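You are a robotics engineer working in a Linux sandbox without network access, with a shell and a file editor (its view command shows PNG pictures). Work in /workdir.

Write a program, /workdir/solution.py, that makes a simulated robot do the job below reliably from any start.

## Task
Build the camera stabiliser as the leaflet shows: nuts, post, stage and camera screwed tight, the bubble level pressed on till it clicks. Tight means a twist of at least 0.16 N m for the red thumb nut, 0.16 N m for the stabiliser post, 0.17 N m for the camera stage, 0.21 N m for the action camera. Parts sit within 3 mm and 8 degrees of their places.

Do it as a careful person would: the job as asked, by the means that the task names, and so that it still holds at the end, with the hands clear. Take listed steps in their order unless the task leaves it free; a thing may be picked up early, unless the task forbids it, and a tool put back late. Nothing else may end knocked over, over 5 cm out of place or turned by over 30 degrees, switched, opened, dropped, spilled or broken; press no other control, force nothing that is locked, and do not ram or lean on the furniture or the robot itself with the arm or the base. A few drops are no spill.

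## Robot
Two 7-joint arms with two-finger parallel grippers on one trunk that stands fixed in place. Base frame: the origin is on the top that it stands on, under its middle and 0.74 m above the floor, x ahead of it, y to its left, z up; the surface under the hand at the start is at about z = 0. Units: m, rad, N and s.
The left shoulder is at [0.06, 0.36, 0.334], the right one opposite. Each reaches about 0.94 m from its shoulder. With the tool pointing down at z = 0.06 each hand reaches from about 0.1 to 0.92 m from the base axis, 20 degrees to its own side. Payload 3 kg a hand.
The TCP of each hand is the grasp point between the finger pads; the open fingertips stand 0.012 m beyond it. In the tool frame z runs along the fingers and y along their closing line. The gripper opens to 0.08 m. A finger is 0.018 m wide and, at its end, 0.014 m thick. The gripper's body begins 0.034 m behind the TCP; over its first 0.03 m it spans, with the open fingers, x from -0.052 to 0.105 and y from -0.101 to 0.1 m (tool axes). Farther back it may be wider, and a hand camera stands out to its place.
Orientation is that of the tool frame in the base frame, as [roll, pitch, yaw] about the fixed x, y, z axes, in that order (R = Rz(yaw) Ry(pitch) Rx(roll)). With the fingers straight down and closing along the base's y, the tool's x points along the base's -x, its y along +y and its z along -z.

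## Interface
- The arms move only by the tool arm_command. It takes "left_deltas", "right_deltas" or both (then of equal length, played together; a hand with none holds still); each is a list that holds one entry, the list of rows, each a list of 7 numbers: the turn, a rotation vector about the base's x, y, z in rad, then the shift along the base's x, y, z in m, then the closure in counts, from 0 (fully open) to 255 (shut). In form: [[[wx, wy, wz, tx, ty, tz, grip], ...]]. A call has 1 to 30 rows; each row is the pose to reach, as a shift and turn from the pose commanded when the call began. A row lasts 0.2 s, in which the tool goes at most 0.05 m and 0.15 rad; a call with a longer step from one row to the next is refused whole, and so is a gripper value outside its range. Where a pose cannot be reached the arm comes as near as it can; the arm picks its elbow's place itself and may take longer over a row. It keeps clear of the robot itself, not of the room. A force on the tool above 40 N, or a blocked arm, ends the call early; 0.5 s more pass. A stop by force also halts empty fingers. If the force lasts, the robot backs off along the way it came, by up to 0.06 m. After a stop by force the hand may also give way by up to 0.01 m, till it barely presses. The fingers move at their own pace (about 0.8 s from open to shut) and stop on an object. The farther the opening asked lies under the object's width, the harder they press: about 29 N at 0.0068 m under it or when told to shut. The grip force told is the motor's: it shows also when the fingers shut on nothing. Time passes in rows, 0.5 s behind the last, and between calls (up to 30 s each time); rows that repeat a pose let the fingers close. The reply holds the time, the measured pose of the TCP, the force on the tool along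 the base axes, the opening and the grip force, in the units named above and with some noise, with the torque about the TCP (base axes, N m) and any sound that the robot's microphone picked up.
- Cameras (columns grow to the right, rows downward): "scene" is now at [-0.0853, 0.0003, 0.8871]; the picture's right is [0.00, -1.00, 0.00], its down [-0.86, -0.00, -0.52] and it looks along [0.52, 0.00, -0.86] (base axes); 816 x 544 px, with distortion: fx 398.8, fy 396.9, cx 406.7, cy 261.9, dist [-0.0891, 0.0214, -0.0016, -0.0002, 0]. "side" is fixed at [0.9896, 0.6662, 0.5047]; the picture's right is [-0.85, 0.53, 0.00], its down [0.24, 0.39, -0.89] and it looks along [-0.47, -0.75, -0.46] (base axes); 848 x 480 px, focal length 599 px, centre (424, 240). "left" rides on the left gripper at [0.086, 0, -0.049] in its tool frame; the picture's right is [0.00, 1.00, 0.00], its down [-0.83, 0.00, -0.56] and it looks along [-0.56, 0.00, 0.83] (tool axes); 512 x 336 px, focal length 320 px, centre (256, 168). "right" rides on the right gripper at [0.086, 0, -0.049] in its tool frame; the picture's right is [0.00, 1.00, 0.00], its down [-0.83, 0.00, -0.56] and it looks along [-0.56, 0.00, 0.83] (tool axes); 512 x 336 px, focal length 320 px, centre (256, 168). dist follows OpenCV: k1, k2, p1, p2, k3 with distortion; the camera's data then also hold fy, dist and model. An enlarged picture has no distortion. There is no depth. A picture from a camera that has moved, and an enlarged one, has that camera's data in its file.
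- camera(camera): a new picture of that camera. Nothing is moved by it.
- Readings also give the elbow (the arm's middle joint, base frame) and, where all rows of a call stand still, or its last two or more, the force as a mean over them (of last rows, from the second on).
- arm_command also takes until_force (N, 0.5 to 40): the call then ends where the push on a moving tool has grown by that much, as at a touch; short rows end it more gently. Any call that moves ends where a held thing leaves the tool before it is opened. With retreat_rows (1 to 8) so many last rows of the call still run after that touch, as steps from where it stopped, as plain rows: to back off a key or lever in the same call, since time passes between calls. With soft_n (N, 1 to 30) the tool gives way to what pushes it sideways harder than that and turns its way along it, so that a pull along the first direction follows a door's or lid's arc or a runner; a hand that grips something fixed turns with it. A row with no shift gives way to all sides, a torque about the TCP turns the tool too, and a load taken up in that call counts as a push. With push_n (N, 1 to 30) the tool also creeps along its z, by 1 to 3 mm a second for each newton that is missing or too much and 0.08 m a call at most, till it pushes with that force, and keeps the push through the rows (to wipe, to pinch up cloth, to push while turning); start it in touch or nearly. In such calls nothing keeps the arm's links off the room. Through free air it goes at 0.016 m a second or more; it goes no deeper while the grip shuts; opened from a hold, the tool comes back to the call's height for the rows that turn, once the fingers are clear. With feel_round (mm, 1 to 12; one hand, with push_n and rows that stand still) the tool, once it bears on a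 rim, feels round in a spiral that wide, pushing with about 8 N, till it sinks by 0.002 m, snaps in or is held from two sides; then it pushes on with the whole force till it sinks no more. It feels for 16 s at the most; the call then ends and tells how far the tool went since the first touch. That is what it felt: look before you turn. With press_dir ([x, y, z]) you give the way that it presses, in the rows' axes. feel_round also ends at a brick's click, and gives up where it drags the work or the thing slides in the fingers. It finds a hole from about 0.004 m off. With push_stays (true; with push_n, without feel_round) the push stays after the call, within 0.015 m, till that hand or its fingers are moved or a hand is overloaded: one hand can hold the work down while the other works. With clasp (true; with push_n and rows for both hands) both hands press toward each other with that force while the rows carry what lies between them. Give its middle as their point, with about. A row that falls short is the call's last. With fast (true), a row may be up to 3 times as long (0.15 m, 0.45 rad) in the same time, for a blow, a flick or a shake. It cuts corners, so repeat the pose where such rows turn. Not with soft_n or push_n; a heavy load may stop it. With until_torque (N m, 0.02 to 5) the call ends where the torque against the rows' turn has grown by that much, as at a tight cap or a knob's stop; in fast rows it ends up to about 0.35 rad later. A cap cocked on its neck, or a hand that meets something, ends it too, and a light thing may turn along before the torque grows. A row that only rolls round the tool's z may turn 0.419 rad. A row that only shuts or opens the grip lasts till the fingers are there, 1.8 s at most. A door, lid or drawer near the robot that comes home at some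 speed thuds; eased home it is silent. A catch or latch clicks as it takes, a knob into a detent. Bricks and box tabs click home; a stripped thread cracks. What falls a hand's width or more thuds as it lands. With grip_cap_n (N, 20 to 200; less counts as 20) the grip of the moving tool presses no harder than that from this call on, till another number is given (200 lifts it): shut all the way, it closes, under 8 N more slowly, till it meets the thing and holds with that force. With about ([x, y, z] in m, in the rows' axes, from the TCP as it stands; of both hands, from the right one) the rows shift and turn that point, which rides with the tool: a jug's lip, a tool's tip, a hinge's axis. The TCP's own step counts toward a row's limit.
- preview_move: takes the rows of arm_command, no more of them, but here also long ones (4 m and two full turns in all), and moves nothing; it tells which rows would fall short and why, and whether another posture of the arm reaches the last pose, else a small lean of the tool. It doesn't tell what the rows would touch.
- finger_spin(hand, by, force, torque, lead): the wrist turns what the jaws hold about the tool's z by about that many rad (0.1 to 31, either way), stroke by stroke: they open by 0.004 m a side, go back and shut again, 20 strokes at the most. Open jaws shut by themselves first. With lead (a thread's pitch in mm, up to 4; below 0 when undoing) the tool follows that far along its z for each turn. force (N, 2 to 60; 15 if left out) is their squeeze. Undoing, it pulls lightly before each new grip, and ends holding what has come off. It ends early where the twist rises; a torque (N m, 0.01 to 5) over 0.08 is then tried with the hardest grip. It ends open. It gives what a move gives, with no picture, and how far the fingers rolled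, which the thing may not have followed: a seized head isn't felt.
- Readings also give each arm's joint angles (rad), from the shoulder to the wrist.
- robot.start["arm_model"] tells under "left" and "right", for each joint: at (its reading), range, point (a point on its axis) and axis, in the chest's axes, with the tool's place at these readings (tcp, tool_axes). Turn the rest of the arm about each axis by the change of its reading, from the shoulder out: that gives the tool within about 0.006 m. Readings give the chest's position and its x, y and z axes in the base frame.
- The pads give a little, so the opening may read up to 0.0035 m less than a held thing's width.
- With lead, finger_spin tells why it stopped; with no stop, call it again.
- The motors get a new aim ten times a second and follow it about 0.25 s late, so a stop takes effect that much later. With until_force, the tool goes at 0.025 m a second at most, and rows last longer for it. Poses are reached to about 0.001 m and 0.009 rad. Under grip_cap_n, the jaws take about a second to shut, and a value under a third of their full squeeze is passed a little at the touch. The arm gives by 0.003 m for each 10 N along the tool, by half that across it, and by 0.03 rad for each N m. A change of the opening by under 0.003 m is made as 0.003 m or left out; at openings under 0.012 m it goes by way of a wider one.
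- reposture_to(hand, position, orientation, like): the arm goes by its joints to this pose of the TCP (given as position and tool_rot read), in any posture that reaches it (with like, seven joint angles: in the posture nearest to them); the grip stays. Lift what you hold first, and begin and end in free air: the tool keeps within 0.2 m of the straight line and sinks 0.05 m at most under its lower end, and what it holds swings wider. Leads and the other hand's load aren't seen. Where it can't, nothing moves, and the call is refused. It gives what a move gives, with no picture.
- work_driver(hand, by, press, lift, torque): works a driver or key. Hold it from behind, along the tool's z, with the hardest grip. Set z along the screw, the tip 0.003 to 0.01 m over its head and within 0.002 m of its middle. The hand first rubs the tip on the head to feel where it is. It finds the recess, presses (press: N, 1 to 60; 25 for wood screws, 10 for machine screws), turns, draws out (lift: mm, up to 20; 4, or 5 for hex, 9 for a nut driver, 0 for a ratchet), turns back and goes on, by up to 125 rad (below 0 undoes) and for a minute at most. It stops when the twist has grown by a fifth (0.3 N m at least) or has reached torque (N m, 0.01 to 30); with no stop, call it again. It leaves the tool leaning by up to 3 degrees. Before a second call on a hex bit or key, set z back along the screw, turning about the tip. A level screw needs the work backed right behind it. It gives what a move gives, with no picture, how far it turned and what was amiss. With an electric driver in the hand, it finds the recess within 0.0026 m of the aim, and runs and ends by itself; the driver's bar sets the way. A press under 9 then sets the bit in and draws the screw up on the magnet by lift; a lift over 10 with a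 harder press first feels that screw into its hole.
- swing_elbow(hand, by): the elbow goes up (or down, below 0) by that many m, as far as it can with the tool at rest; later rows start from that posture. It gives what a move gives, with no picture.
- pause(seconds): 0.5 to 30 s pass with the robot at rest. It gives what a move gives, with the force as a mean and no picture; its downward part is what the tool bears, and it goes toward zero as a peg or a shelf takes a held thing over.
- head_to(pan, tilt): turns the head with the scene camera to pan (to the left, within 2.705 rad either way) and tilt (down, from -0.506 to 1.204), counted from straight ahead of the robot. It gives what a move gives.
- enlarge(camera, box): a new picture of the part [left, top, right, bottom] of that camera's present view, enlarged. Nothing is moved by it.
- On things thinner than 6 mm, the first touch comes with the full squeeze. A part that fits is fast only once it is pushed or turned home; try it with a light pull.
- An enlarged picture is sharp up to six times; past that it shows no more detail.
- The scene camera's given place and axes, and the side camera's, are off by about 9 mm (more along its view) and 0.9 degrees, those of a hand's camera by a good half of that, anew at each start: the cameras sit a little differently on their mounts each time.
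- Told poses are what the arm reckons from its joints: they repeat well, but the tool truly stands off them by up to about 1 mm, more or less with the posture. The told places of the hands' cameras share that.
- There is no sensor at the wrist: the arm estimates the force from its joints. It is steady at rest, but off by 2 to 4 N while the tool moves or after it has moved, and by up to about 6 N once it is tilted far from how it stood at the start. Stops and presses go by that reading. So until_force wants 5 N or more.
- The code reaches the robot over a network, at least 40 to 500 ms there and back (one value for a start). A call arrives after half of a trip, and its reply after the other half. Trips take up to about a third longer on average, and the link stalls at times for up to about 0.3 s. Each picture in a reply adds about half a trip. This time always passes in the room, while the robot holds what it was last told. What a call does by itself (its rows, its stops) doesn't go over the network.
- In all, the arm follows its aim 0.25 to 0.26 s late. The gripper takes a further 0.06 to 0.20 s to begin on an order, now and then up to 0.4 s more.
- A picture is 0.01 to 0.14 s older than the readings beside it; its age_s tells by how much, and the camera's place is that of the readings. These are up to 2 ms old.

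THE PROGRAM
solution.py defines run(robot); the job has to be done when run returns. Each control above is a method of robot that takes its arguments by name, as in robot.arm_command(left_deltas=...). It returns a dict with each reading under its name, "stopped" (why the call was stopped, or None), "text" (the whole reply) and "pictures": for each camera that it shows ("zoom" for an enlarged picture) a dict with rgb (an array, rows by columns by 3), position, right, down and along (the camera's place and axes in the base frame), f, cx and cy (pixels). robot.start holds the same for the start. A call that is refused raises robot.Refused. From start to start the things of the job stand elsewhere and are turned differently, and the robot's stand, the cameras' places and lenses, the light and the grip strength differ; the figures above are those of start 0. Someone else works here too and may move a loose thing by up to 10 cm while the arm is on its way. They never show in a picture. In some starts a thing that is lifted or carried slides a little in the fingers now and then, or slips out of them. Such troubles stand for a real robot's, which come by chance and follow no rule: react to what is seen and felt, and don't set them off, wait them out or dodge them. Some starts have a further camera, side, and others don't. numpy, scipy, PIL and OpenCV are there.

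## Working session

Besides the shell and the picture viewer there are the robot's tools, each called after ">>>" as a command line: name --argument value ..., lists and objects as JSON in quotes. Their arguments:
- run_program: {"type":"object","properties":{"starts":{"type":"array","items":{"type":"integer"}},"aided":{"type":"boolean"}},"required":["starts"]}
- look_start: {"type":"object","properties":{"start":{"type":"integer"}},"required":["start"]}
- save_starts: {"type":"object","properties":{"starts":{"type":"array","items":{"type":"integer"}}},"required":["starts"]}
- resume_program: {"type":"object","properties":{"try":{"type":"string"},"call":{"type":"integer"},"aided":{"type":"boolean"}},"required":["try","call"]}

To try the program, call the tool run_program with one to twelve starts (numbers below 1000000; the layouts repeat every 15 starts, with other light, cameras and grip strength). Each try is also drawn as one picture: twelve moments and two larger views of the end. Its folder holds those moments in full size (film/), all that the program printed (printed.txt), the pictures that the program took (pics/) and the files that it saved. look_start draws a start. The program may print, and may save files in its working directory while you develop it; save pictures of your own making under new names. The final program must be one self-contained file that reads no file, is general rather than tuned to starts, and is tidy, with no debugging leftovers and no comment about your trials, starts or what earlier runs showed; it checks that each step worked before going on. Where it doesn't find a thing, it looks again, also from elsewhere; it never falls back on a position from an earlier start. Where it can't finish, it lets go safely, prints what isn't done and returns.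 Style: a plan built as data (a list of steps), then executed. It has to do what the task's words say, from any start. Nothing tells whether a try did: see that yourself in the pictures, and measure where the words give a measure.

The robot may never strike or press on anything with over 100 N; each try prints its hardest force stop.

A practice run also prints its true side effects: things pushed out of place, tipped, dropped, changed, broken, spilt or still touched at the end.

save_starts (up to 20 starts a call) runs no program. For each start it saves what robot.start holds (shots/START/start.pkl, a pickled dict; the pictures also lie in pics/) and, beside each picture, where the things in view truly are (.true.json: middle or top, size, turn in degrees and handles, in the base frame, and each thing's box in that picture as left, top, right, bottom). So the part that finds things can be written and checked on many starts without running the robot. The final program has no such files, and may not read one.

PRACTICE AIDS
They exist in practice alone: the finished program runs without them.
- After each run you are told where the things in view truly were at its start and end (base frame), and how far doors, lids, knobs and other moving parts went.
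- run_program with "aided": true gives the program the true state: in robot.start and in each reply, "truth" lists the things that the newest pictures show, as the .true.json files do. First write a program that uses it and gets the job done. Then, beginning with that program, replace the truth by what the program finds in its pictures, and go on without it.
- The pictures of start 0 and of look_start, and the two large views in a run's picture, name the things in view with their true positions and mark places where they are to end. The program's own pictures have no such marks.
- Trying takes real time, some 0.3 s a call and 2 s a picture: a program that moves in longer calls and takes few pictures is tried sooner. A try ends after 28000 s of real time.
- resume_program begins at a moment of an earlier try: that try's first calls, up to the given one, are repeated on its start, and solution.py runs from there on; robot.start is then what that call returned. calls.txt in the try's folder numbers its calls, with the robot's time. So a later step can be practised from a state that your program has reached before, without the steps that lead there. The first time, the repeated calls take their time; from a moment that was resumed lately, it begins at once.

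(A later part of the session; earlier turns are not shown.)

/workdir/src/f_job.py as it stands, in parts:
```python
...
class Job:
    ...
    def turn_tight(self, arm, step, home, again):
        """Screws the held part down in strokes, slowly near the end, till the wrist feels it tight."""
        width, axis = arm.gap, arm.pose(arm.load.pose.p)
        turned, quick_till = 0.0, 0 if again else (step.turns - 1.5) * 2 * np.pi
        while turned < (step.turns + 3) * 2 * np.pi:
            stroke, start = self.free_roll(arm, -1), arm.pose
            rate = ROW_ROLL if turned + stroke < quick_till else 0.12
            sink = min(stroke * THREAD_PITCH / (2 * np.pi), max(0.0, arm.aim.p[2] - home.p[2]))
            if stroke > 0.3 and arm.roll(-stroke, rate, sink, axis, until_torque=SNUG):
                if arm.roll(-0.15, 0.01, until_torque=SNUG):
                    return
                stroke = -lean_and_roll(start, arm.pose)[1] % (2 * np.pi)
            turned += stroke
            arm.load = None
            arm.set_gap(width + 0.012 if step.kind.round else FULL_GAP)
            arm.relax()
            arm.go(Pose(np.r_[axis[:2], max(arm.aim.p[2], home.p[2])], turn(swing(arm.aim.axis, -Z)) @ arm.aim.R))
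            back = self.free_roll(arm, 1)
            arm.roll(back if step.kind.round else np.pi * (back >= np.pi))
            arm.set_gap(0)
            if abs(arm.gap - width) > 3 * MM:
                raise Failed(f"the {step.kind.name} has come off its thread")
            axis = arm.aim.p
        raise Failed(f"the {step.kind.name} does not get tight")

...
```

```bash
cd /workdir; f=runs/016_start25/log.txt; grep -E 'STEP|FAILED' $f | cut -c1-120 | head -24; n=$(grep -n '> turn_tight' $f | sed -n 1p | cut -d: -f1); sed -n "$((n-3)),$((n+8))p" $f | cut -c1-175; echo; grep -E 'until_torque' $f | head -42 | sed -E 's/ q \[[^]]*\]//; s/until_torque/ut/; s/\(right hand\).*//; s/\(left hand\).*//' | cut -c1-165
```

```text
    0    0.0  === STEP 0 look round wall 0
   11   10.3  === STEP 1 put on a large counterweight wall 32
   46   82.3  === STEP 2 put on a large counterweight wall 104
   65  110.9  === STEP 3 put on a large counterweight wall 139
   86  142.2  === STEP 4 put on a large counterweight wall 177
  113  183.5  === STEP 5 put on a small counterweight wall 249
  134  213.2  === STEP 6 put on a small counterweight wall 282
  153  242.1  === STEP 7 screw on a thumb nut wall 312
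  220  402.4  === STEP 8 screw on a thumb nut wall 775
  234  431.5    FAILED the work is not where it was
  234  431.5   FAILED the work is not where it was
  244  448.6  === STEP 8 screw on a thumb nut wall 825
 9144 9818.7  === STEP 9 make room round the foot wall 16327
 9144 9818.7  === STEP 10 screw on the post wall 16329
 9241 10040.3   FAILED the stabiliser post does not get tight
 9249 10048.6  === STEP 10 screw on the post wall 16819
 9255 10066.3    FAILED found no place to look from
 9255 10066.3   FAILED found no place to look from
 9262 10077.7  === STEP 10 screw on the post wall 16856
 9268 10091.1    FAILED found no place to look from
 9268 10091.1   FAILED found no place to look from
 9275 10102.0  === STEP 10 screw on the post wall 16887
 9281 10116.2    FAILED found no place to look from
 9281 10116.2   FAILED found no place to look from
  168  266.9   . r arm_ n3 g255  p [495.9  72.   81.7] yaw -113.5 tilt 0.6 F [1.0, -0.8, -2.0] T [-0.1, 0.04, -0.03] gap 27.0 gf 30 q  
  169  268.4   . r arm_ n4 g255  p [496.3  71.3  82. ] yaw -113.5 tilt 0.6 F [1.3, 0.3, -1.6] T [-0.16, 0.28, 0.05] gap 27.0 gf 30 q  
  170  269.9   . r arm_ n4 g255 {'until_force': 8} p [495.9  72.1  74.7] yaw -113.4 tilt 0.5 F [0.8, 3.2, 0.3] T [-0.18, 0.08, 0.01] gap 27.0 gf 30 q  stopped in row 4 (right 
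  170  269.9  > turn_tight right   
  171  276.6   . r arm_ n30 g255 {'until_torque': 0.35} p [497.1  72.3  73.7] yaw 8.2 tilt 0.4 F [-2.9, -4.2, 1.5] T [-0.2, -0.08, 0.19] gap 26.4 gf 30 q [ 0.8  0.6  0.   2.  
  172  278.5   . r arm_ n6 g255 {'until_torque': 0.35} p [497.   71.4  73.5] yaw -39.0 tilt 0.5 F [-2.7, -3.7, 1.0] T [-0.16, -0.01, -0.02] gap 26.4 gf 30 q  
  173  280.1   . r arm_ n1 g130  p [496.9  71.3  73.5] yaw -39.3 tilt 0.6 F [0.2, -1.0, -0.7] T [-0.22, 0.12, -0.07] gap 39.1 gf 0 q  
  174  281.0   . r arm_ n1 g130  p [496.8  73.6  73.5] yaw -39.3 tilt 0.3 F [0.0, -1.5, -0.8] T [0.1, -0.08, -0.18] gap 39.1 gf 0 q  
  175  284.1   . r arm_ n12 g130  p [496.9  73.5  73.3] yaw -119.6 tilt 0.4 F [1.2, -1.7, -1.2] T [-0.01, 0.16, 0.06] gap 39.1 gf 0 q [ 0.1  0.8  0.8  1.9 -0.8  0.8 -2.9] 
  176  285.2   . r arm_ n1 g255  p [496.3  73.6  73.7] yaw -119.6 tilt 0.2 F [1.5, -0.8, -1.4] T [-0.07, 0.27, -0.12] gap 27.0 gf 30 q  
  177  289.1   . r arm_ n12 g255 {'until_torque': 0.35} p [497.1  74.3  72.6] yaw -38.3 tilt 0.1 F [0.6, -0.4, -0.2] T [-0.16, 0.01, -0.03] gap 27.0 gf 30 q [ 0.9  0.6 -0.1  2
  178  290.2   . r arm_ n1 g130  p [497.   73.2  72.6] yaw -38.2 tilt 0.1 F [0.9, 0.0, -0.9] T [-0.38, 0.29, 0.0] gap 38.7 gf 0 q  

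  171  276.6   . r arm_ n30 g255 {'ut': 0.35} p [497.1  72.3  73.7] yaw 8.2 tilt 0.4 F [-2.9, -4.2, 1.5] T [-0.2, -0.08, 0.19] gap 26.4 gf 30 
  172  278.5   . r arm_ n6 g255 {'ut': 0.35} p [497.   71.4  73.5] yaw -39.0 tilt 0.5 F [-2.7, -3.7, 1.0] T [-0.16, -0.01, -0.02] gap 26.4 gf 30 q  
  177  289.1   . r arm_ n12 g255 {'ut': 0.35} p [497.1  74.3  72.6] yaw -38.3 tilt 0.1 F [0.6, -0.4, -0.2] T [-0.16, 0.01, -0.03] gap 27.0 gf 30 
  182  298.7   . r arm_ n12 g255 {'ut': 0.35} p [497.2  74.   71.8] yaw -38.6 tilt 0.1 F [0.1, 0.8, -0.4] T [-0.15, 0.17, -0.2] gap 27.3 gf 30 
  187  308.0   . r arm_ n12 g255 {'ut': 0.35} p [496.3  72.9  71.1] yaw -37.9 tilt 0.0 F [0.7, 0.0, -0.6] T [-0.11, 0.24, -0.05] gap 26.4 gf 30 
  192  319.8   . r arm_ n12 g255 {'ut': 0.35} p [496.4  72.7  70.2] yaw -38.2 tilt 0.1 F [0.5, 0.9, -1.6] T [-0.26, 0.07, -0.2] gap 27.0 gf 30 
  197  335.0   . r arm_ n30 g255 {'ut': 0.35} p [496.5  73.1  69. ] yaw 36.5 tilt 0.3 F [1.1, 0.1, -2.3] T [-0.26, 0.15, -0.08] gap 27.3 gf 30 
  198  337.9   . r arm_ n11 g255 {'ut': 0.35} p [496.4  72.8  68.7] yaw -38.2 tilt 0.1 F [0.2, 0.1, -0.7] T [-0.33, 0.22, -0.01] gap 27.3 gf 29 
  203  354.3   . r arm_ n30 g255 {'ut': 0.35} p [496.2  73.1  67.9] yaw 36.9 tilt 0.4 F [1.2, -0.2, -0.9] T [0.02, 0.22, -0.25] gap 27.0 gf 29 
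  204  359.6   . r arm_ n11 g255 {'ut': 0.35} p [496.4  72.7  67.7] yaw -37.9 tilt 0.1 F [-0.5, 1.7, -1.7] T [-0.35, 0.02, 0.08] gap 26.7 gf 29 
  209  377.9   . r arm_ n30 g255 {'ut': 0.35} p [496.4  73.1  67.5] yaw 37.0 tilt 0.3 F [2.0, -0.2, 0.2] T [0.12, 0.2, -0.19] gap 26.4 gf 30 
  210  382.0   . r arm_ n11 g255 {'ut': 0.35} p [496.4  72.8  67.2] yaw -37.5 tilt 0.1 F [1.0, -0.7, -1.8] T [-0.27, 0.22, -0.2] gap 26.4 gf 30 
  215  393.4   . r arm_ n30 g255 {'ut': 0.35} p [496.3  72.9  67. ] yaw 133.1 tilt 0.1 F [0.3, -0.1, 0.6] T [-0.01, 0.25, -0.31] gap 26.4 gf 30 stopped in row 18 
  216  395.5   . r arm_ n16 g255 {'ut': 0.35} p [496.3  72.9  67. ] yaw 132.0 tilt 0.1 F [0.7, -0.5, 0.5] T [-0.21, 0.15, -0.06] gap 26.4 gf 30 stopped in row 5 
  271  508.4   . r arm_ n30 g255 {'ut': 0.35} p [496.6 -71.7  73. ] yaw 3.6 tilt 0.3 F [3.9, -0.3, -1.9] T [-0.31, 0.2, -0.15] gap 26.4 gf 30 
  272  510.3   . r arm_ n6 g255 {'ut': 0.35} p [495.8 -74.1  73.1] yaw -42.9 tilt 0.3 F [0.8, -1.2, -1.1] T [0.04, 0.37, -0.14] gap 26.4 gf 30 q  
  277  519.7   . r arm_ n12 g255 {'ut': 0.35} p [493.9 -71.6  72. ] yaw -44.4 tilt 0.2 F [-1.0, 0.6, -0.3] T [-0.06, 0.06, -0.03] gap 27.0 gf 30 
  282  529.3   . r arm_ n12 g255 {'ut': 0.35} p [494.  -72.   70.7] yaw -42.9 tilt 0.2 F [0.6, -0.5, -0.7] T [-0.02, 0.15, -0.23] gap 27.3 gf 30 
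  287  538.8   . r arm_ n12 g255 {'ut': 0.35} p [493.8 -71.6  69.6] yaw -43.7 tilt 0.1 F [0.9, 0.3, -1.5] T [0.21, 0.27, -0.1] gap 26.4 gf 30 
  292  549.6   . r arm_ n12 g255 {'ut': 0.35} p [494.6 -72.4  68.7] yaw -43.4 tilt 0.2 F [1.3, -0.1, 0.1] T [-0.08, 0.27, -0.11] gap 27.0 gf 30 
  297  562.8   . r arm_ n30 g255 {'ut': 0.35} p [493.9 -72.   68.5] yaw 31.0 tilt 0.1 F [-0.1, -0.9, 1.0] T [0.06, 0.19, -0.2] gap 27.3 gf 30 
  298  567.3   . r arm_ n11 g255 {'ut': 0.35} p [494.  -71.5  68.2] yaw -42.9 tilt 0.1 F [0.4, -1.6, 1.6] T [0.01, 0.14, -0.13] gap 27.3 gf 30 
  303  580.5   . r arm_ n30 g255 {'ut': 0.35} p [494.  -71.7  67.2] yaw 31.7 tilt 0.3 F [-0.3, -0.5, -0.3] T [-0.1, 0.17, -0.18] gap 26.4 gf 30 
  304  583.8   . r arm_ n11 g255 {'ut': 0.35} p [494.  -71.8  67. ] yaw -42.5 tilt 0.1 F [2.4, -0.7, -0.9] T [-0.1, 0.39, 0.02] gap 26.4 gf 30 
  309  598.2   . r arm_ n30 g255 {'ut': 0.35} p [494.4 -71.7  66.6] yaw 31.3 tilt 0.2 F [0.5, -0.9, -1.2] T [-0.13, 0.14, -0.09] gap 27.0 gf 30 
  310  601.1   . r arm_ n11 g255 {'ut': 0.35} p [494.3 -71.9  66.3] yaw -43.2 tilt 0.1 F [1.1, 0.1, -1.4] T [-0.17, 0.31, -0.13] gap 27.0 gf 30 
 9139 9807.4   . r arm_ n30 g255 {'ut': 0.35} p [495.8 -74.6  66.1] yaw -167.4 tilt 0.2 F [-1.6, -1.3, -0.9] T [0.07, -0.08, -0.41] gap 26.4 gf 30 stopped in row 13 
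 9140 9809.4   . r arm_ n16 g255 {'ut': 0.35} p [495.8 -74.7  66.1] yaw -168.7 tilt 0.1 F [-1.7, -2.4, -0.9] T [-0.03, -0.05, -0.24] gap 26.4 gf 30 stopped in row 5 
 9185 9904.9   . l arm_ n30 g255 {'ut': 0.35} p [494.7  -4.5 174.2] yaw -177.2 tilt 0.5 F [2.6, -1.1, -3.0] T [0.21, -0.21, 0.16] gap 13.9 gf 30 
 9186 9907.4   . l arm_ n9 g255 {'ut': 0.35} p [494.5  -4.9 173.8] yaw 111.2 tilt 0.3 F [-2.9, -3.9, -1.9] T [0.21, -0.2, 0.16] gap 13.9 gf 30 
 9191 9917.4   . l arm_ n13 g255 {'ut': 0.35} p [495.   -4.4 172.2] yaw 109.9 tilt 0.1 F [-1.9, -0.5, -0.8] T [0.28, -0.18, 0.16] gap 13.6 gf 30 
 9196 9927.4   . l arm_ n13 g255 {'ut': 0.35} p [495.   -5.  171.6] yaw 110.3 tilt 0.4 F [-1.4, -0.8, -2.2] T [0.24, -0.41, 0.09] gap 13.9 gf 30 
 9201 9938.1   . l arm_ n13 g255 {'ut': 0.35} p [495.5  -5.1 170.8] yaw 110.0 tilt 0.2 F [-0.5, -0.9, -1.7] T [0.2, -0.18, 0.01] gap 13.9 gf 30 
 9206 9951.5   . l arm_ n30 g255 {'ut': 0.35} p [495.1  -4.6 170. ] yaw -169.0 tilt 0.1 F [0.3, -0.7, -2.3] T [0.2, 0.02, 0.24] gap 13.9 gf 30 
 9207 9955.0   . l arm_ n12 g255 {'ut': 0.35} p [494.9  -4.7 169.6] yaw 109.7 tilt 0.0 F [-0.9, -0.9, -1.5] T [0.32, -0.12, 0.27] gap 13.9 gf 30 
 9212 9962.9   . l arm_ n30 g255 {'ut': 0.35} p [495.4  -4.4 170.1] yaw 31.4 tilt 0.2 F [-0.5, -1.8, -3.0] T [0.29, -0.24, 0.22] gap 13.9 gf 30 stopped in row 2 
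 9213 9967.6   . l arm_ n16 g255 {'ut': 0.35} p [495.6  -4.4 170.1] yaw 23.4 tilt 0.2 F [-1.1, -1.7, -2.8] T [0.31, -0.3, 0.32] gap 13.9 gf 30 
 9218 9973.3   . l arm_ n30 g255 {'ut': 0.35} p [494.6  -5.  170.1] yaw 45.4 tilt 0.1 F [-0.5, -2.0, -1.7] T [0.14, -0.18, 0.22] gap 13.9 gf 30 stopped in row 3 
 9219 9979.2   . l arm_ n16 g255 {'ut': 0.35} p [494.7  -4.9 170.1] yaw 37.3 tilt 0.1 F [-0.7, -0.8, -2.9] T [0.2, -0.09, 0.48] gap 13.9 gf 30 
 9224 9985.6   . l arm_ n30 g255 {'ut': 0.35} p [494.7  -4.6 170.1] yaw 40.5 tilt 0.1 F [-0.3, -1.0, -2.6] T [0.2, -0.2, 0.04] gap 13.9 gf 30 stopped in row 4 
 9225 9992.3   . l arm_ n16 g255 {'ut': 0.35} p [494.8  -4.5 170.1] yaw 32.6 tilt 0.1 F [-0.2, -1.7, -2.2] T [0.19, -0.18, 0.3] gap 13.9 gf 30 
 9230 10008.5   . l arm_ n30 g255 {'ut': 0.35} p [494.6  -4.8 170.1] yaw -144.7 tilt 0.1 F [-1.8, -0.3, 1.7] T [-0.01, -0.11, 0.33] gap 13.9 gf 30 
```

```bash
cd /workdir; f=runs/016_start25/log.txt; awk '$1>=310 && $1<=318 || $1>=9133 && $1<=9139' $f | sed -E 's/ F .* gap/ gap/' | cut -c1-150; echo; awk '$1>=232 && $1<=234' $f | cut -c1-170 | tail -5; echo; awk '$1>=9230 && $1<=9255' $f | grep -v ' s0\.' | sed -E 's/ q \[[^]]*\]//'| cut -c1-150 | head -34
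```

```text
  310  601.1   . r arm_ n11 g255 {'until_torque': 0.35} p [494.3 -71.9  66.3] yaw -43.2 tilt 0.1 gap 27.0 gf 30 q [ 0.6  0.4 -0.   2.3  0.   0.4  1.3]
  311  602.2   . r arm_ n1 g132  p [494.3 -71.9  66.2] yaw -43.2 tilt 0.1 gap 38.1 gf 0 q  
  312  603.1   . r arm_ n1 g132  p [494.3 -71.9  66.3] yaw -43.2 tilt 0.1 gap 38.1 gf 0 q  
  313  606.3   . r arm_ n12 g132  p [493.7 -72.4  65.8] yaw -126.7 tilt 0.2 gap 38.1 gf 0 q [-0.3  0.7  0.9  2.2 -0.9  0.6 -2.9] 
  314  607.4   . r arm_ n1 g255  p [493.9 -72.4  65.8] yaw -127.1 tilt 0.1 gap 27.3 gf 30 q  
  315  608.5   . r arm_ n1 g132  p [493.8 -72.4  65.7] yaw -127.1 tilt 0.1 gap 38.1 gf 0 q  
  316  609.4   . r arm_ n1 g132  p [493.9 -72.4  65.8] yaw -127.1 tilt 0.1 gap 38.1 gf 0 q  
  317  610.5   . r arm_ n2 g132  p [494.  -72.3  66.1] yaw -91.2 tilt 0.1 gap 38.1 gf 0 q  
  318  611.6   . r arm_ n1 g255  p [494.  -72.5  66. ] yaw -91.5 tilt 0.0 gap 27.3 gf 30 q  
 9133 9798.0   . r arm_ n1 g132  p [494.5 -71.4  65.5] yaw -87.7 tilt 0.3 gap 38.1 gf 0 q  
 9134 9799.1   . r arm_ n1 g255  p [494.5 -71.2  65.6] yaw -87.7 tilt 0.3 gap 26.0 gf 31 q  
 9135 9800.4   . r arm_ n1 g132  p [494.4 -72.2  65.6] yaw -87.7 tilt 0.1 gap 38.1 gf 0 q  
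 9136 9801.3   . r arm_ n1 g132  p [494.3 -72.1  65.6] yaw -87.7 tilt 0.1 gap 38.1 gf 0 q  
 9137 9802.3   . r arm_ n1 g132  p [494.3 -72.1  65.6] yaw -87.7 tilt 0.1 gap 38.1 gf 0 q  
 9138 9803.4   . r arm_ n1 g255  p [494.1 -72.   66.3] yaw -87.7 tilt 0.1 gap 26.4 gf 30 q  
 9139 9807.4   . r arm_ n30 g255 {'until_torque': 0.35} p [495.8 -74.6  66.1] yaw -167.4 tilt 0.2 gap 26.4 gf 30 q [-0.2  0.6  0.7  2.3 -0.8  0.6 -2.3

  234  431.5    likeness measure_load 0.84 red thumb nut [495.3 -70.6  96.6] yaw -26.9 tilt 0.6 s0.67 | err [1.3 0.4 0.6] true yaw 12.0 tilt 0
  234  431.5    likeness line_up 0.15 stabiliser foot [496.3   0.8  12.1] yaw 89.2 tilt 0.0 s0.00 | err [ 1.3 -0.2  0. ] true yaw 89.0 tilt 0
  234  431.5    FAILED the work is not where it was
  234  431.5   FAILED the work is not where it was
  234  431.5  > free_hands

 9230 10008.5   . l arm_ n30 g255 {'until_torque': 0.35} p [494.6  -4.8 170.1] yaw -144.7 tilt 0.1 F [-1.8, -0.3, 1.7] T [-0.01, -0.11, 0.33] gap 13.9
 9231 10012.6   . l arm_ n15 g255 {'until_torque': 0.35} p [494.6  -3.8 169.7] yaw 112.5 tilt 0.1 F [-2.5, 2.9, 1.8] T [0.05, -0.11, 0.38] gap 13.9 gf
 9232 10014.1   . l arm_ n1 g172  p [494.6  -3.8 169.7] yaw 112.5 tilt 0.1 F [-0.6, -1.9, -1.7] T [0.12, -0.16, 0.13] gap 26.0 gf 0 q  
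 9233 10015.0   . l arm_ n1 g172  p [494.6  -3.7 169.7] yaw 112.5 tilt 0.1 F [-0.8, -1.7, -1.8] T [0.11, -0.18, 0.13] gap 26.0 gf 0 q  
 9234 10018.3   . l arm_ n13 g172  p [495.   -5.1 168.7] yaw 36.6 tilt 0.2 F [-1.4, -2.2, -3.4] T [0.22, -0.39, 0.21] gap 26.0 gf 0 
 9235 10019.6   . l arm_ n1 g255  p [494.9  -5.1 168.6] yaw 36.5 tilt 0.2 F [-1.6, -2.5, -3.1] T [0.32, -0.37, 0.24] gap 13.9 gf 30 q  
 9236 10030.0   . l arm_ n30 g255 {'until_torque': 0.35} p [495.   -4.9 168.8] yaw -167.2 tilt 0.3 F [0.0, -0.8, -2.7] T [0.14, -0.23, 0.3] gap 13.9 g
 9237 10033.9   . l arm_ n12 g255 {'until_torque': 0.35} p [494.9  -4.4 169. ] yaw 111.4 tilt 0.2 F [1.3, 0.5, -2.2] T [0.02, -0.27, 0.31] gap 13.9 gf
 9238 10035.0   . l arm_ n1 g172  p [494.7  -4.5 169. ] yaw 110.9 tilt 0.2 F [-0.7, 0.1, -2.3] T [0.07, -0.29, 0.03] gap 26.0 gf 0 q  
 9239 10035.9   . l arm_ n1 g172  p [494.8  -4.4 169. ] yaw 110.9 tilt 0.2 F [-0.7, 0.3, -2.4] T [0.06, -0.28, 0.03] gap 26.0 gf 0 q  
 9240 10039.2   . l arm_ n13 g172  p [494.8  -4.7 169.5] yaw 37.5 tilt 0.2 F [-0.5, -1.3, -3.0] T [0.2, -0.28, 0.14] gap 26.0 gf 0 
 9241 10040.3   . l arm_ n1 g255  p [495.1  -4.8 169. ] yaw 36.6 tilt 0.2 F [1.4, -2.6, -3.2] T [0.2, -0.12, 0.19] gap 13.9 gf 30 q  
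 9241 10040.3   FAILED the stabiliser post does not get tight
 9241 10040.3  > free_hands
 9242 10041.4   . l arm_ n1 g172  p [495.   -4.8 168.9] yaw 36.6 tilt 0.2 F [-0.2, -1.6, -3.2] T [0.26, -0.13, 0.18] gap 26.0 gf 0 q  
 9243 10042.7   . l arm_ n3 g172  p [494.3  -4.5 224.3] yaw 36.6 tilt 0.2 F [1.0, -1.6, -2.6] T [0.2, 0.0, 0.05] gap 26.0 gf 0 q  
 9243 10042.7  > survey
 9244 10043.8   . l arm_ n2 g172  p [494.6  -4.8 279.6] yaw 36.6 tilt 0.3 F [0.0, -0.5, -2.9] T [0.11, -0.09, 0.19] gap 26.0 gf 0 q  
 9245 10045.1   . l arm_ n3 g172  p [495.2  -4.5 379.7] yaw 36.6 tilt 0.3 F [-0.5, -1.0, -2.9] T [0.1, -0.32, 0.06] gap 26.0 gf 0 q  
 9246 10048.6   . l repo n1 g0  p [360.2 620.  360.4] yaw 34.4 tilt 0.2 F [-0.7, -1.8, -3.5] T [0.36, -0.35, 0.13] gap 26.0 gf 0 q  
 9249 10048.6  === STEP 10 screw on the post wall 16819
 9249 10048.6  > fetch 
 9249 10048.6   > survey
 9251 10048.6   > search stabiliser post
 9252 10059.8    . r arm_ n8 g0  p [ 540.6 -420.5  228.6] yaw -0.2 tilt 0.1 F [-0.5, -0.9, 0.1] T [-0.21, -0.12, -0.46] gap 79.7 gf 0 q  
 9254 10066.3    . r arm_ n9 g0  p [ 346.5 -502.2  225.6] yaw 60.2 tilt 0.3 F [-0.8, -1.5, 0.0] T [-0.15, -0.23, -0.08] gap 79.7 gf 0 
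 9255 10066.3   > examine right stabiliser post
 9255 10066.3    FAILED found no place to look from
 9255 10066.3   FAILED found no place to look from
 9255 10066.3  cpu fetch 10
 9255 10066.3  > free_hands
```

```bash
cd /workdir; f=runs/016_start15/log.txt; n=$(grep -n FAILED $f | head -1 | cut -d: -f1); sed -n "$((n-5)),$((n+1))p" $f | cut -c1-290; n=$(grep -n 'FAILED the fingers' $f | head -1 | cut -d: -f1); sed -n "$((n-6)),$((n+1))p" $f | cut -c1-230; n=$(grep -n 'FAILED found no place' $f | head -1 | cut -d: -f1); sed -n "$((n-3)),$((n))p" $f | cut -c1-200; echo; f=runs/016_start17/log.txt; grep -B3 -E 'FAILED (found no|the work|the red)' $f | grep -v '^--' | sed -E 's/ F .* gap/ gap/' | cut -c1-150 | awk '!s[$0]++' | head -24
```

```text
   50   91.9    . r arm_ n7 g63  p [ 423.8 -134.9   80.3] yaw 44.6 tilt 0.4 F [-1.0, -0.4, 1.4] T [0.17, -0.13, 0.02] gap 59.6 gf 0 q  
   51   91.9    likeness grip 0.54 large counterweight [ 423.4 -135.8   12.2] yaw -0.3 tilt 0.0 s0.55 | err [-0.6 -0.8  0.2] true yaw -109.0 tilt 0
   52   93.0    . r arm_ n1 g63  p [ 423.9 -135.1   71. ] yaw 44.7 tilt 0.3 F [-1.1, -0.3, 1.5] T [-0.02, -0.22, 0.07] gap 59.6 gf 0 q  
   53   95.4    . r arm_ n5 g63 {'until_force': 8} p [ 424.1 -135.7   25.8] yaw 44.7 tilt 0.4 F [-1.1, 0.5, 3.0] T [0.04, -0.22, 0.01] gap 59.6 gf 0 q  
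   54   96.9    . r arm_ n1 g255  p [ 424.  -135.8   25.8] yaw 44.7 tilt 0.4 F [-1.0, 0.4, 2.9] T [0.06, -0.2, 0.01] gap 0.0 gf 25 q  
   54   96.9    FAILED the fingers did not close well on the large counterweight
   54   96.9   FAILED the fingers did not close well on the large counterweight
   49   88.8   > grip right large counterweight  
   50   91.9    . r arm_ n7 g63  p [ 423.8 -134.9   80.3] yaw 44.6 tilt 0.4 F [-1.0, -0.4, 1.4] T [0.17, -0.13, 0.02] gap 59.6 gf 0 q  
   51   91.9    likeness grip 0.54 large counterweight [ 423.4 -135.8   12.2] yaw -0.3 tilt 0.0 s0.55 | err [-0.6 -0.8  0.2] true yaw -109.0 tilt 0
   52   93.0    . r arm_ n1 g63  p [ 423.9 -135.1   71. ] yaw 44.7 tilt 0.3 F [-1.1, -0.3, 1.5] T [-0.02, -0.22, 0.07] gap 59.6 gf 0 q  
   53   95.4    . r arm_ n5 g63 {'until_force': 8} p [ 424.1 -135.7   25.8] yaw 44.7 tilt 0.4 F [-1.1, 0.5, 3.0] T [0.04, -0.22, 0.01] gap 59.6 gf 0 q  
   54   96.9    . r arm_ n1 g255  p [ 424.  -135.8   25.8] yaw 44.7 tilt 0.4 F [-1.0, 0.4, 2.9] T [0.06, -0.2, 0.01] gap 0.0 gf 25 q  
   54   96.9    FAILED the fingers did not close well on the large counterweight
   54   96.9   FAILED the fingers did not close well on the large counterweight
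  112  191.4  === STEP 3 put on a large counterweight wall 233
  112  191.4  > fetch 
  112  191.4   > examine right large counterweight
  112  191.4    FAILED found no place to look from

  152  240.1  === STEP 6 put on a small counterweight wall 326
  152  240.1  > fetch 
  152  240.1   > examine right small counterweight
  152  240.1    FAILED found no place to look from
  152  240.1   FAILED found no place to look from
  294  528.8   > line_up right 
  295  528.8    likeness measure_load 0.85 red thumb nut [496.8 -69.8  97.8] yaw -20.6 tilt 0.1 s0.67 | err [-0.2  1.2  1.8] true yaw -45.0 tilt 0
  295  528.8    likeness line_up 0.18 stabiliser foot [497.2   0.7  12.3] yaw 90.0 tilt 0.0 s0.00 | err [0.2 0.7 0.2] true yaw 90.0 tilt 0
  295  528.8    FAILED the work is not where it was
  295  528.8   FAILED the work is not where it was
  295  528.8  > free_hands
  296  530.4   . r arm_ n2 g255  p [497.5 -70.9 121.8] yaw -125.2 tilt 0.2 gap 26.8 gf 44 q  
  296  530.4   > lay_down right
  296  530.4    FAILED found no place to put the red thumb nut down
  310  557.0   . l repo n1 g0  p [359.7 620.4 360.1] yaw 34.3 tilt 0.1 gap 80.0 gf 0 q  
  310  557.0   > examine right red thumb nut
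  311  564.6    . r arm_ n27 g0  p [346.6 419.7  97.1] yaw 29.9 tilt 19.9 gap 80.0 gf 0 q [ 1.   1.2  0.5  0.9 -0.9  0.9  1.1] 
  312  564.6    FAILED found no place to look from
  312  564.6   FAILED found no place to look from
  326  590.0   . l repo n1 g0  p [360.4 620.1 360.4] yaw 34.4 tilt 0.2 gap 80.0 gf 0 q  
  326  590.0   > examine right red thumb nut
  327  597.6    . r arm_ n27 g0  p [348.6 419.6  98.5] yaw 30.0 tilt 20.0 gap 80.0 gf 0 q [ 1.   1.2  0.5  0.9 -0.9  0.9  1.1] 
  328  597.6    FAILED found no place to look from
  328  597.6   FAILED found no place to look from
```

```bash
cd /workdir; ls; wc -l src/*.py dev/*.py; cat dev/build.py dev/ed.py dev/wrap.py
```

```text
dev
pics
runs
shots
solution.py
src
start0
tmp
tools_truth.py
   214 src/a_geometry.py
   161 src/b_parts.py
   376 src/c_vision.py
   277 src/d_arm.py
    91 src/e_grasps.py
   646 src/f_job.py
     7 dev/build.py
    16 dev/cal1.py
    28 dev/cal2.py
    18 dev/d1.py
    50 dev/dims.py
    12 dev/e1.py
    25 dev/e2.py
    34 dev/e3.py
    19 dev/e4.py
    21 dev/e5.py
    32 dev/e6.py
    30 dev/e7.py
    28 dev/e8.py
     6 dev/ed.py
   142 dev/geo.py
    42 dev/ik1.py
    80 dev/lib0.py
    18 dev/load.py
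    32 dev/meas.py
    11 dev/mont.py
    13 dev/rect.py
    25 dev/s1.py
    36 dev/s2.py
    30 dev/s3.py
    32 dev/t1.py
   112 dev/wrap.py
    19 dev/x1.py
  2683 total
import glob,sys
src=''.join(open(f).read().rstrip('\n')+'\n\n\n' for f in sorted(glob.glob('/workdir/src/[a-z]_*.py'))).rstrip('\n')+'\n'
if sys.argv[1:]!=['final']:
    o=dict(a.split('=') for a in sys.argv[1:]); opt={k:(eval(open(v).read()) if k=='state' else int(v)) for k,v in o.items() if k!='extra'}
    src+='\nOPT=%r\n'%opt+open('/workdir/dev/wrap.py').read()+(open(o['extra']).read() if 'extra' in o else '')
    if 'state' in opt: print('resume at call',opt['state']['n'])
compile(src,'solution.py','exec'); open('/workdir/solution.py','w').write(src); print(src.count('\n'),'lines')
def ed(name,*pairs):
    p='/workdir/src/'+name+'.py'; s=open(p).read()
    for a,b in zip(pairs[::2],pairs[1::2]):
        assert s.count(a)==1,(s.count(a),a)
        s=s.replace(a,b)
    open(p,'w').write(s)


# ======== DEV HARNESS
import pickle,time as _time,base64,traceback,functools,types
np.set_printoptions(precision=1,suppress=True,linewidth=250); cv2.setNumThreads(1)
_log=open(OPT.get('log','log.txt'),'w'); _S=types.SimpleNamespace(n=0,t=0,depth=0,truth=[],views=[],job=None,t0=_time.time(),pic=0)
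def L(*a): print('%5d %6.1f'%(_S.n,_S.t),' '*_S.depth,*a,file=_log,flush=True)
def PS(p): return '%s yaw %.1f tilt %.1f'%(p.p*1000,p.yaw/DEG,p.tilt/DEG)
def TS(t):
    s='%s %s s%.2f'%(t.kind.name,PS(t.pose),t.score)
    c=[u for u in _S.truth if u['name']==t.kind.name and 'tilt' in u]
    if c:
        u=min(c,key=lambda u:norm(t.centre-u['centre'])); s+=' | err %s true yaw %s tilt %s'%((t.centre-u['centre'])*1000,u['yaw'],u['tilt'])
    return s
class Proxy:
    def __init__(s,r,start): s._r=r; s.start=start; s.Refused=r.Refused
    def __getattr__(s,name):
        def call(**kw):
            _S.n+=1
            try: r=getattr(s._r,name)(**kw)
            except s._r.Refused as e: _S.n-=OPT.get('refused_uncounted',0); L('REFUSED',name,e); raise
            _S.t=r.get('time',_S.t)
            if r.get('truth') and r.get('pictures'): _S.truth=r['truth']
            side=kw.get('hand') or ('left' if 'left_deltas' in kw else 'right' if 'right_deltas' in kw else None)
            if side:
                rows=np.array(kw.get(side+'_deltas',[[[0]*7]])[0]); R=Rotation.from_euler('xyz',r[side+'_tool_rot']).as_matrix()
                extra=[l for l in r['text'].split('\n') if l and not l.startswith(('left_','right_','chest','head pan','time','left joints','right joints'))]
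                L('.',side[0],name[:4],'n%d'%len(rows),'g%d'%rows[-1][6],{k:v for k,v in kw.items() if k.startswith(('until','push','feel'))} or '','p',np.array(r[side+'_position'])*1000,'yaw %.1f tilt %.1f'%(Pose(R=R@DOWN).yaw/DEG,angle_between(R[:,2],-Z)/DEG),'F',r[side+'_wrist_force'],'T',r[side+'_ft_torque'],'gap %.1f gf %.0f'%(r[side+'_finger_gap']*1000,r[side+'_grip_force']),'q',np.array(r[side+'_joint angles']) if len(rows)>8 else '',' | '.join(extra)[:260])
            return r
        return call
def _draw(view,things):
    im=view.rgb[...,::-1].clip(0,255).astype('u1').copy()
    for t in things:
        P,T=t.outline(view.eye,max(5*view.scale(t.centre),1*MM)); P=P[view.in_sight(P,[o for o in things if o is not t])]
        for u in view.project(P): cv2.circle(im,(int(round(u[0])),int(round(u[1]))),0,(255,0,255),-1)
    return im
def _save(tag,extra=()):
    if not OPT.get('pics',1): _S.views=[]; return
    b=_S.job.bench; things=[t for t in [*b.things,*extra] if t]
    for v in _S.views[-3:]:
        _S.pic+=1; ex=[a.load.moved(v.tool) for a in _S.job.arms if a.load and hasattr(v,'tool') and tag in('line_up','measure_load')]
        try: cv2.imwrite('v%04d_%d_%s.jpg'%(_S.n,_S.pic,tag),_draw(v,things+ex),[1,80])
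        except Exception as e: L('draw failed',e)
    _S.views=[]
def _wrap(cls,name,after=None,save=False):
    f=getattr(cls,name)
    @functools.wraps(f)
    def g(self,*a,**k):
        c0=_time.process_time(); L('>',name,*[x.kind.name if isinstance(x,Thing) else x.side if isinstance(x,Arm) else x.name if isinstance(x,Kind) else '' for x in a]); _S.depth+=1
        try:
            r=f(self,*a,**k)
            if after: after(self,r,*a)
            if save: _save(name,[r[0]] if name=='sight' else [])
            return r
        except Failed as e:
            L('FAILED',e); _save('failed_'+name); raise
        finally:
            _S.depth-=1
            if _time.process_time()-c0>8: L('cpu',name,'%.0f'%(_time.process_time()-c0))
    setattr(cls,name,g)
def _all(self,r,*a):
    for t in self.bench.things: L(TS(t))
_snap=Camera.snap
def snap(self,*a): v=_snap(self,*a); _S.views.append(v); return v
Camera.snap=snap
_lk=likeness
def likeness(thing,views,others=()):
    s=_lk(thing,views,others)
    import sys
    fn=sys._getframe(1).f_code.co_name
    if fn in('grip','measure_load','line_up'): L('likeness',fn,'%.2f'%s,TS(thing))
    return s
_wrap(Eyes,'first_survey',_all,True); _wrap(Eyes,'survey',_all,True); _wrap(Eyes,'search',_all,True)
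_wrap(Eyes,'calibrate',lambda s,r,a:(L('mount',a.camera.mount.p*1000,turn_vector(a.camera.mount.R)/DEG,a.camera.mat_colour),_all(s,r)),True)
_wrap(Eyes,'examine',lambda s,r,a,t:L(TS(t)),True)
_wrap(Job,'grip',lambda s,r,a,t,g,c:L('grasp',PS(g.pose),'gap %.0f margin %.0f cost %.2f'%(g.gap*1000,g.margin*1000,g.cost),'load',PS(a.load.pose)),True)
_wrap(Job,'line_up',lambda s,r,a,st:L('tip',r[0]*1000,'home',PS(r[1]),'load',PS(a.load.pose),'foot',PS(s.bench.foot.pose)),True)
_wrap(Job,'sight',lambda s,r,a,st:L('height %.1f'%(r[1]*1000),TS(r[0]),'foot',PS(s.bench.foot.pose)),True)
for _n in ('restage','lay_down','fetch','thread_on','turn_tight','push_to_click','free_hands','take_hold'): _wrap(Job,_n,None,_n=='restage')
_KINDS={k.name:k for k in (*PARTS,FOOT,PEG,PIN,MAT,LEAFLET)}
def _dump(job):
    b=job.bench; T=lambda ts:[(t.kind.name,t.pose.p.tolist(),t.pose.R.tolist(),float(t.score)) for t in ts]; P=lambda p:(p.p.tolist(),p.R.tolist())
    st={k:v for k,v in job.robot.start.items() if k not in('pictures','truth','text')}; st['text']=''
    st['pictures']={c:{k:(v.shape if k=='rgb' else np.array(v).tolist()) for k,v in p.items()} for c,p in job.robot.start['pictures'].items()}
    return dict(start=st,mat=T([b.mat]),fixtures=T(b.fixtures),built=T(b.built),loose=T(b.loose),left=len(job.to_do),n=_S.n,head=P(job.eyes.head_pose),
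        cams=[(P(c.mount),c.mat_colour.tolist()) for c in [a.camera for a in job.arms]+[job.eyes.head]],cal=[a.calibrated for a in job.arms],closure=[a.closure for a in job.arms])
def _step(f):
    def g(job,step):
        k=len(PLAN)-len(job.to_do)
        if k>=OPT.get('stop',99): raise SystemError
        L('=== STEP',k,step.name,'wall %.0f'%(_time.time()-_S.t0))
        if k and OPT.get('pics',1) and not getattr(step,'dumped',0): open('state%02d.txt'%k,'w').write(repr(_dump(job))); step.dumped=1
        return f(job,step)
    return g
_ACT={s:s.action for s in PLAN}
def run(robot):
    st=OPT.get('state')
    if st:
        for p in st['start']['pictures'].values(): p['rgb']=np.zeros(p['rgb'],'u1')
    job=_S.job=Job(Proxy(robot,st['start'] if st else robot.start),PLAN)
    if st:
        b=job.bench; T=lambda ts:[Thing(_KINDS[n],Pose(p,R),s) for n,p,R,s in ts]
        b.mat,=T(st['mat']); b.fixtures,b.built,b.loose=T(st['fixtures']),T(st['built']),T(st['loose']); job.to_do=job.to_do[-st['left']:]; _S.n=st['n']; job.eyes.head_pose=Pose(*st['head'])
        for c,(m,col) in zip([a.camera for a in job.arms]+[job.eyes.head],st['cams']): c.mount,c.mat_colour=Pose(*m),np.array(col)
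        for a,c,cl in zip(job.arms,st['cal'],st['closure']): a.calibrated=c; a.closure=cl; a.read(robot.start); a.aim=a.pose
    for s in PLAN: s.action=_step(_ACT[s]); s.dumped=0
    try:
        if 'extra' in globals(): extra(job)
        else: job.carry_out()
    except SystemError: pass
    except Exception: L(traceback.format_exc()); print(traceback.format_exc()[-500:])
    L('END left',len(job.to_do)); print('left',len(job.to_do),'t',_S.t,'wall %.0f'%(_time.time()-_S.t0))
```

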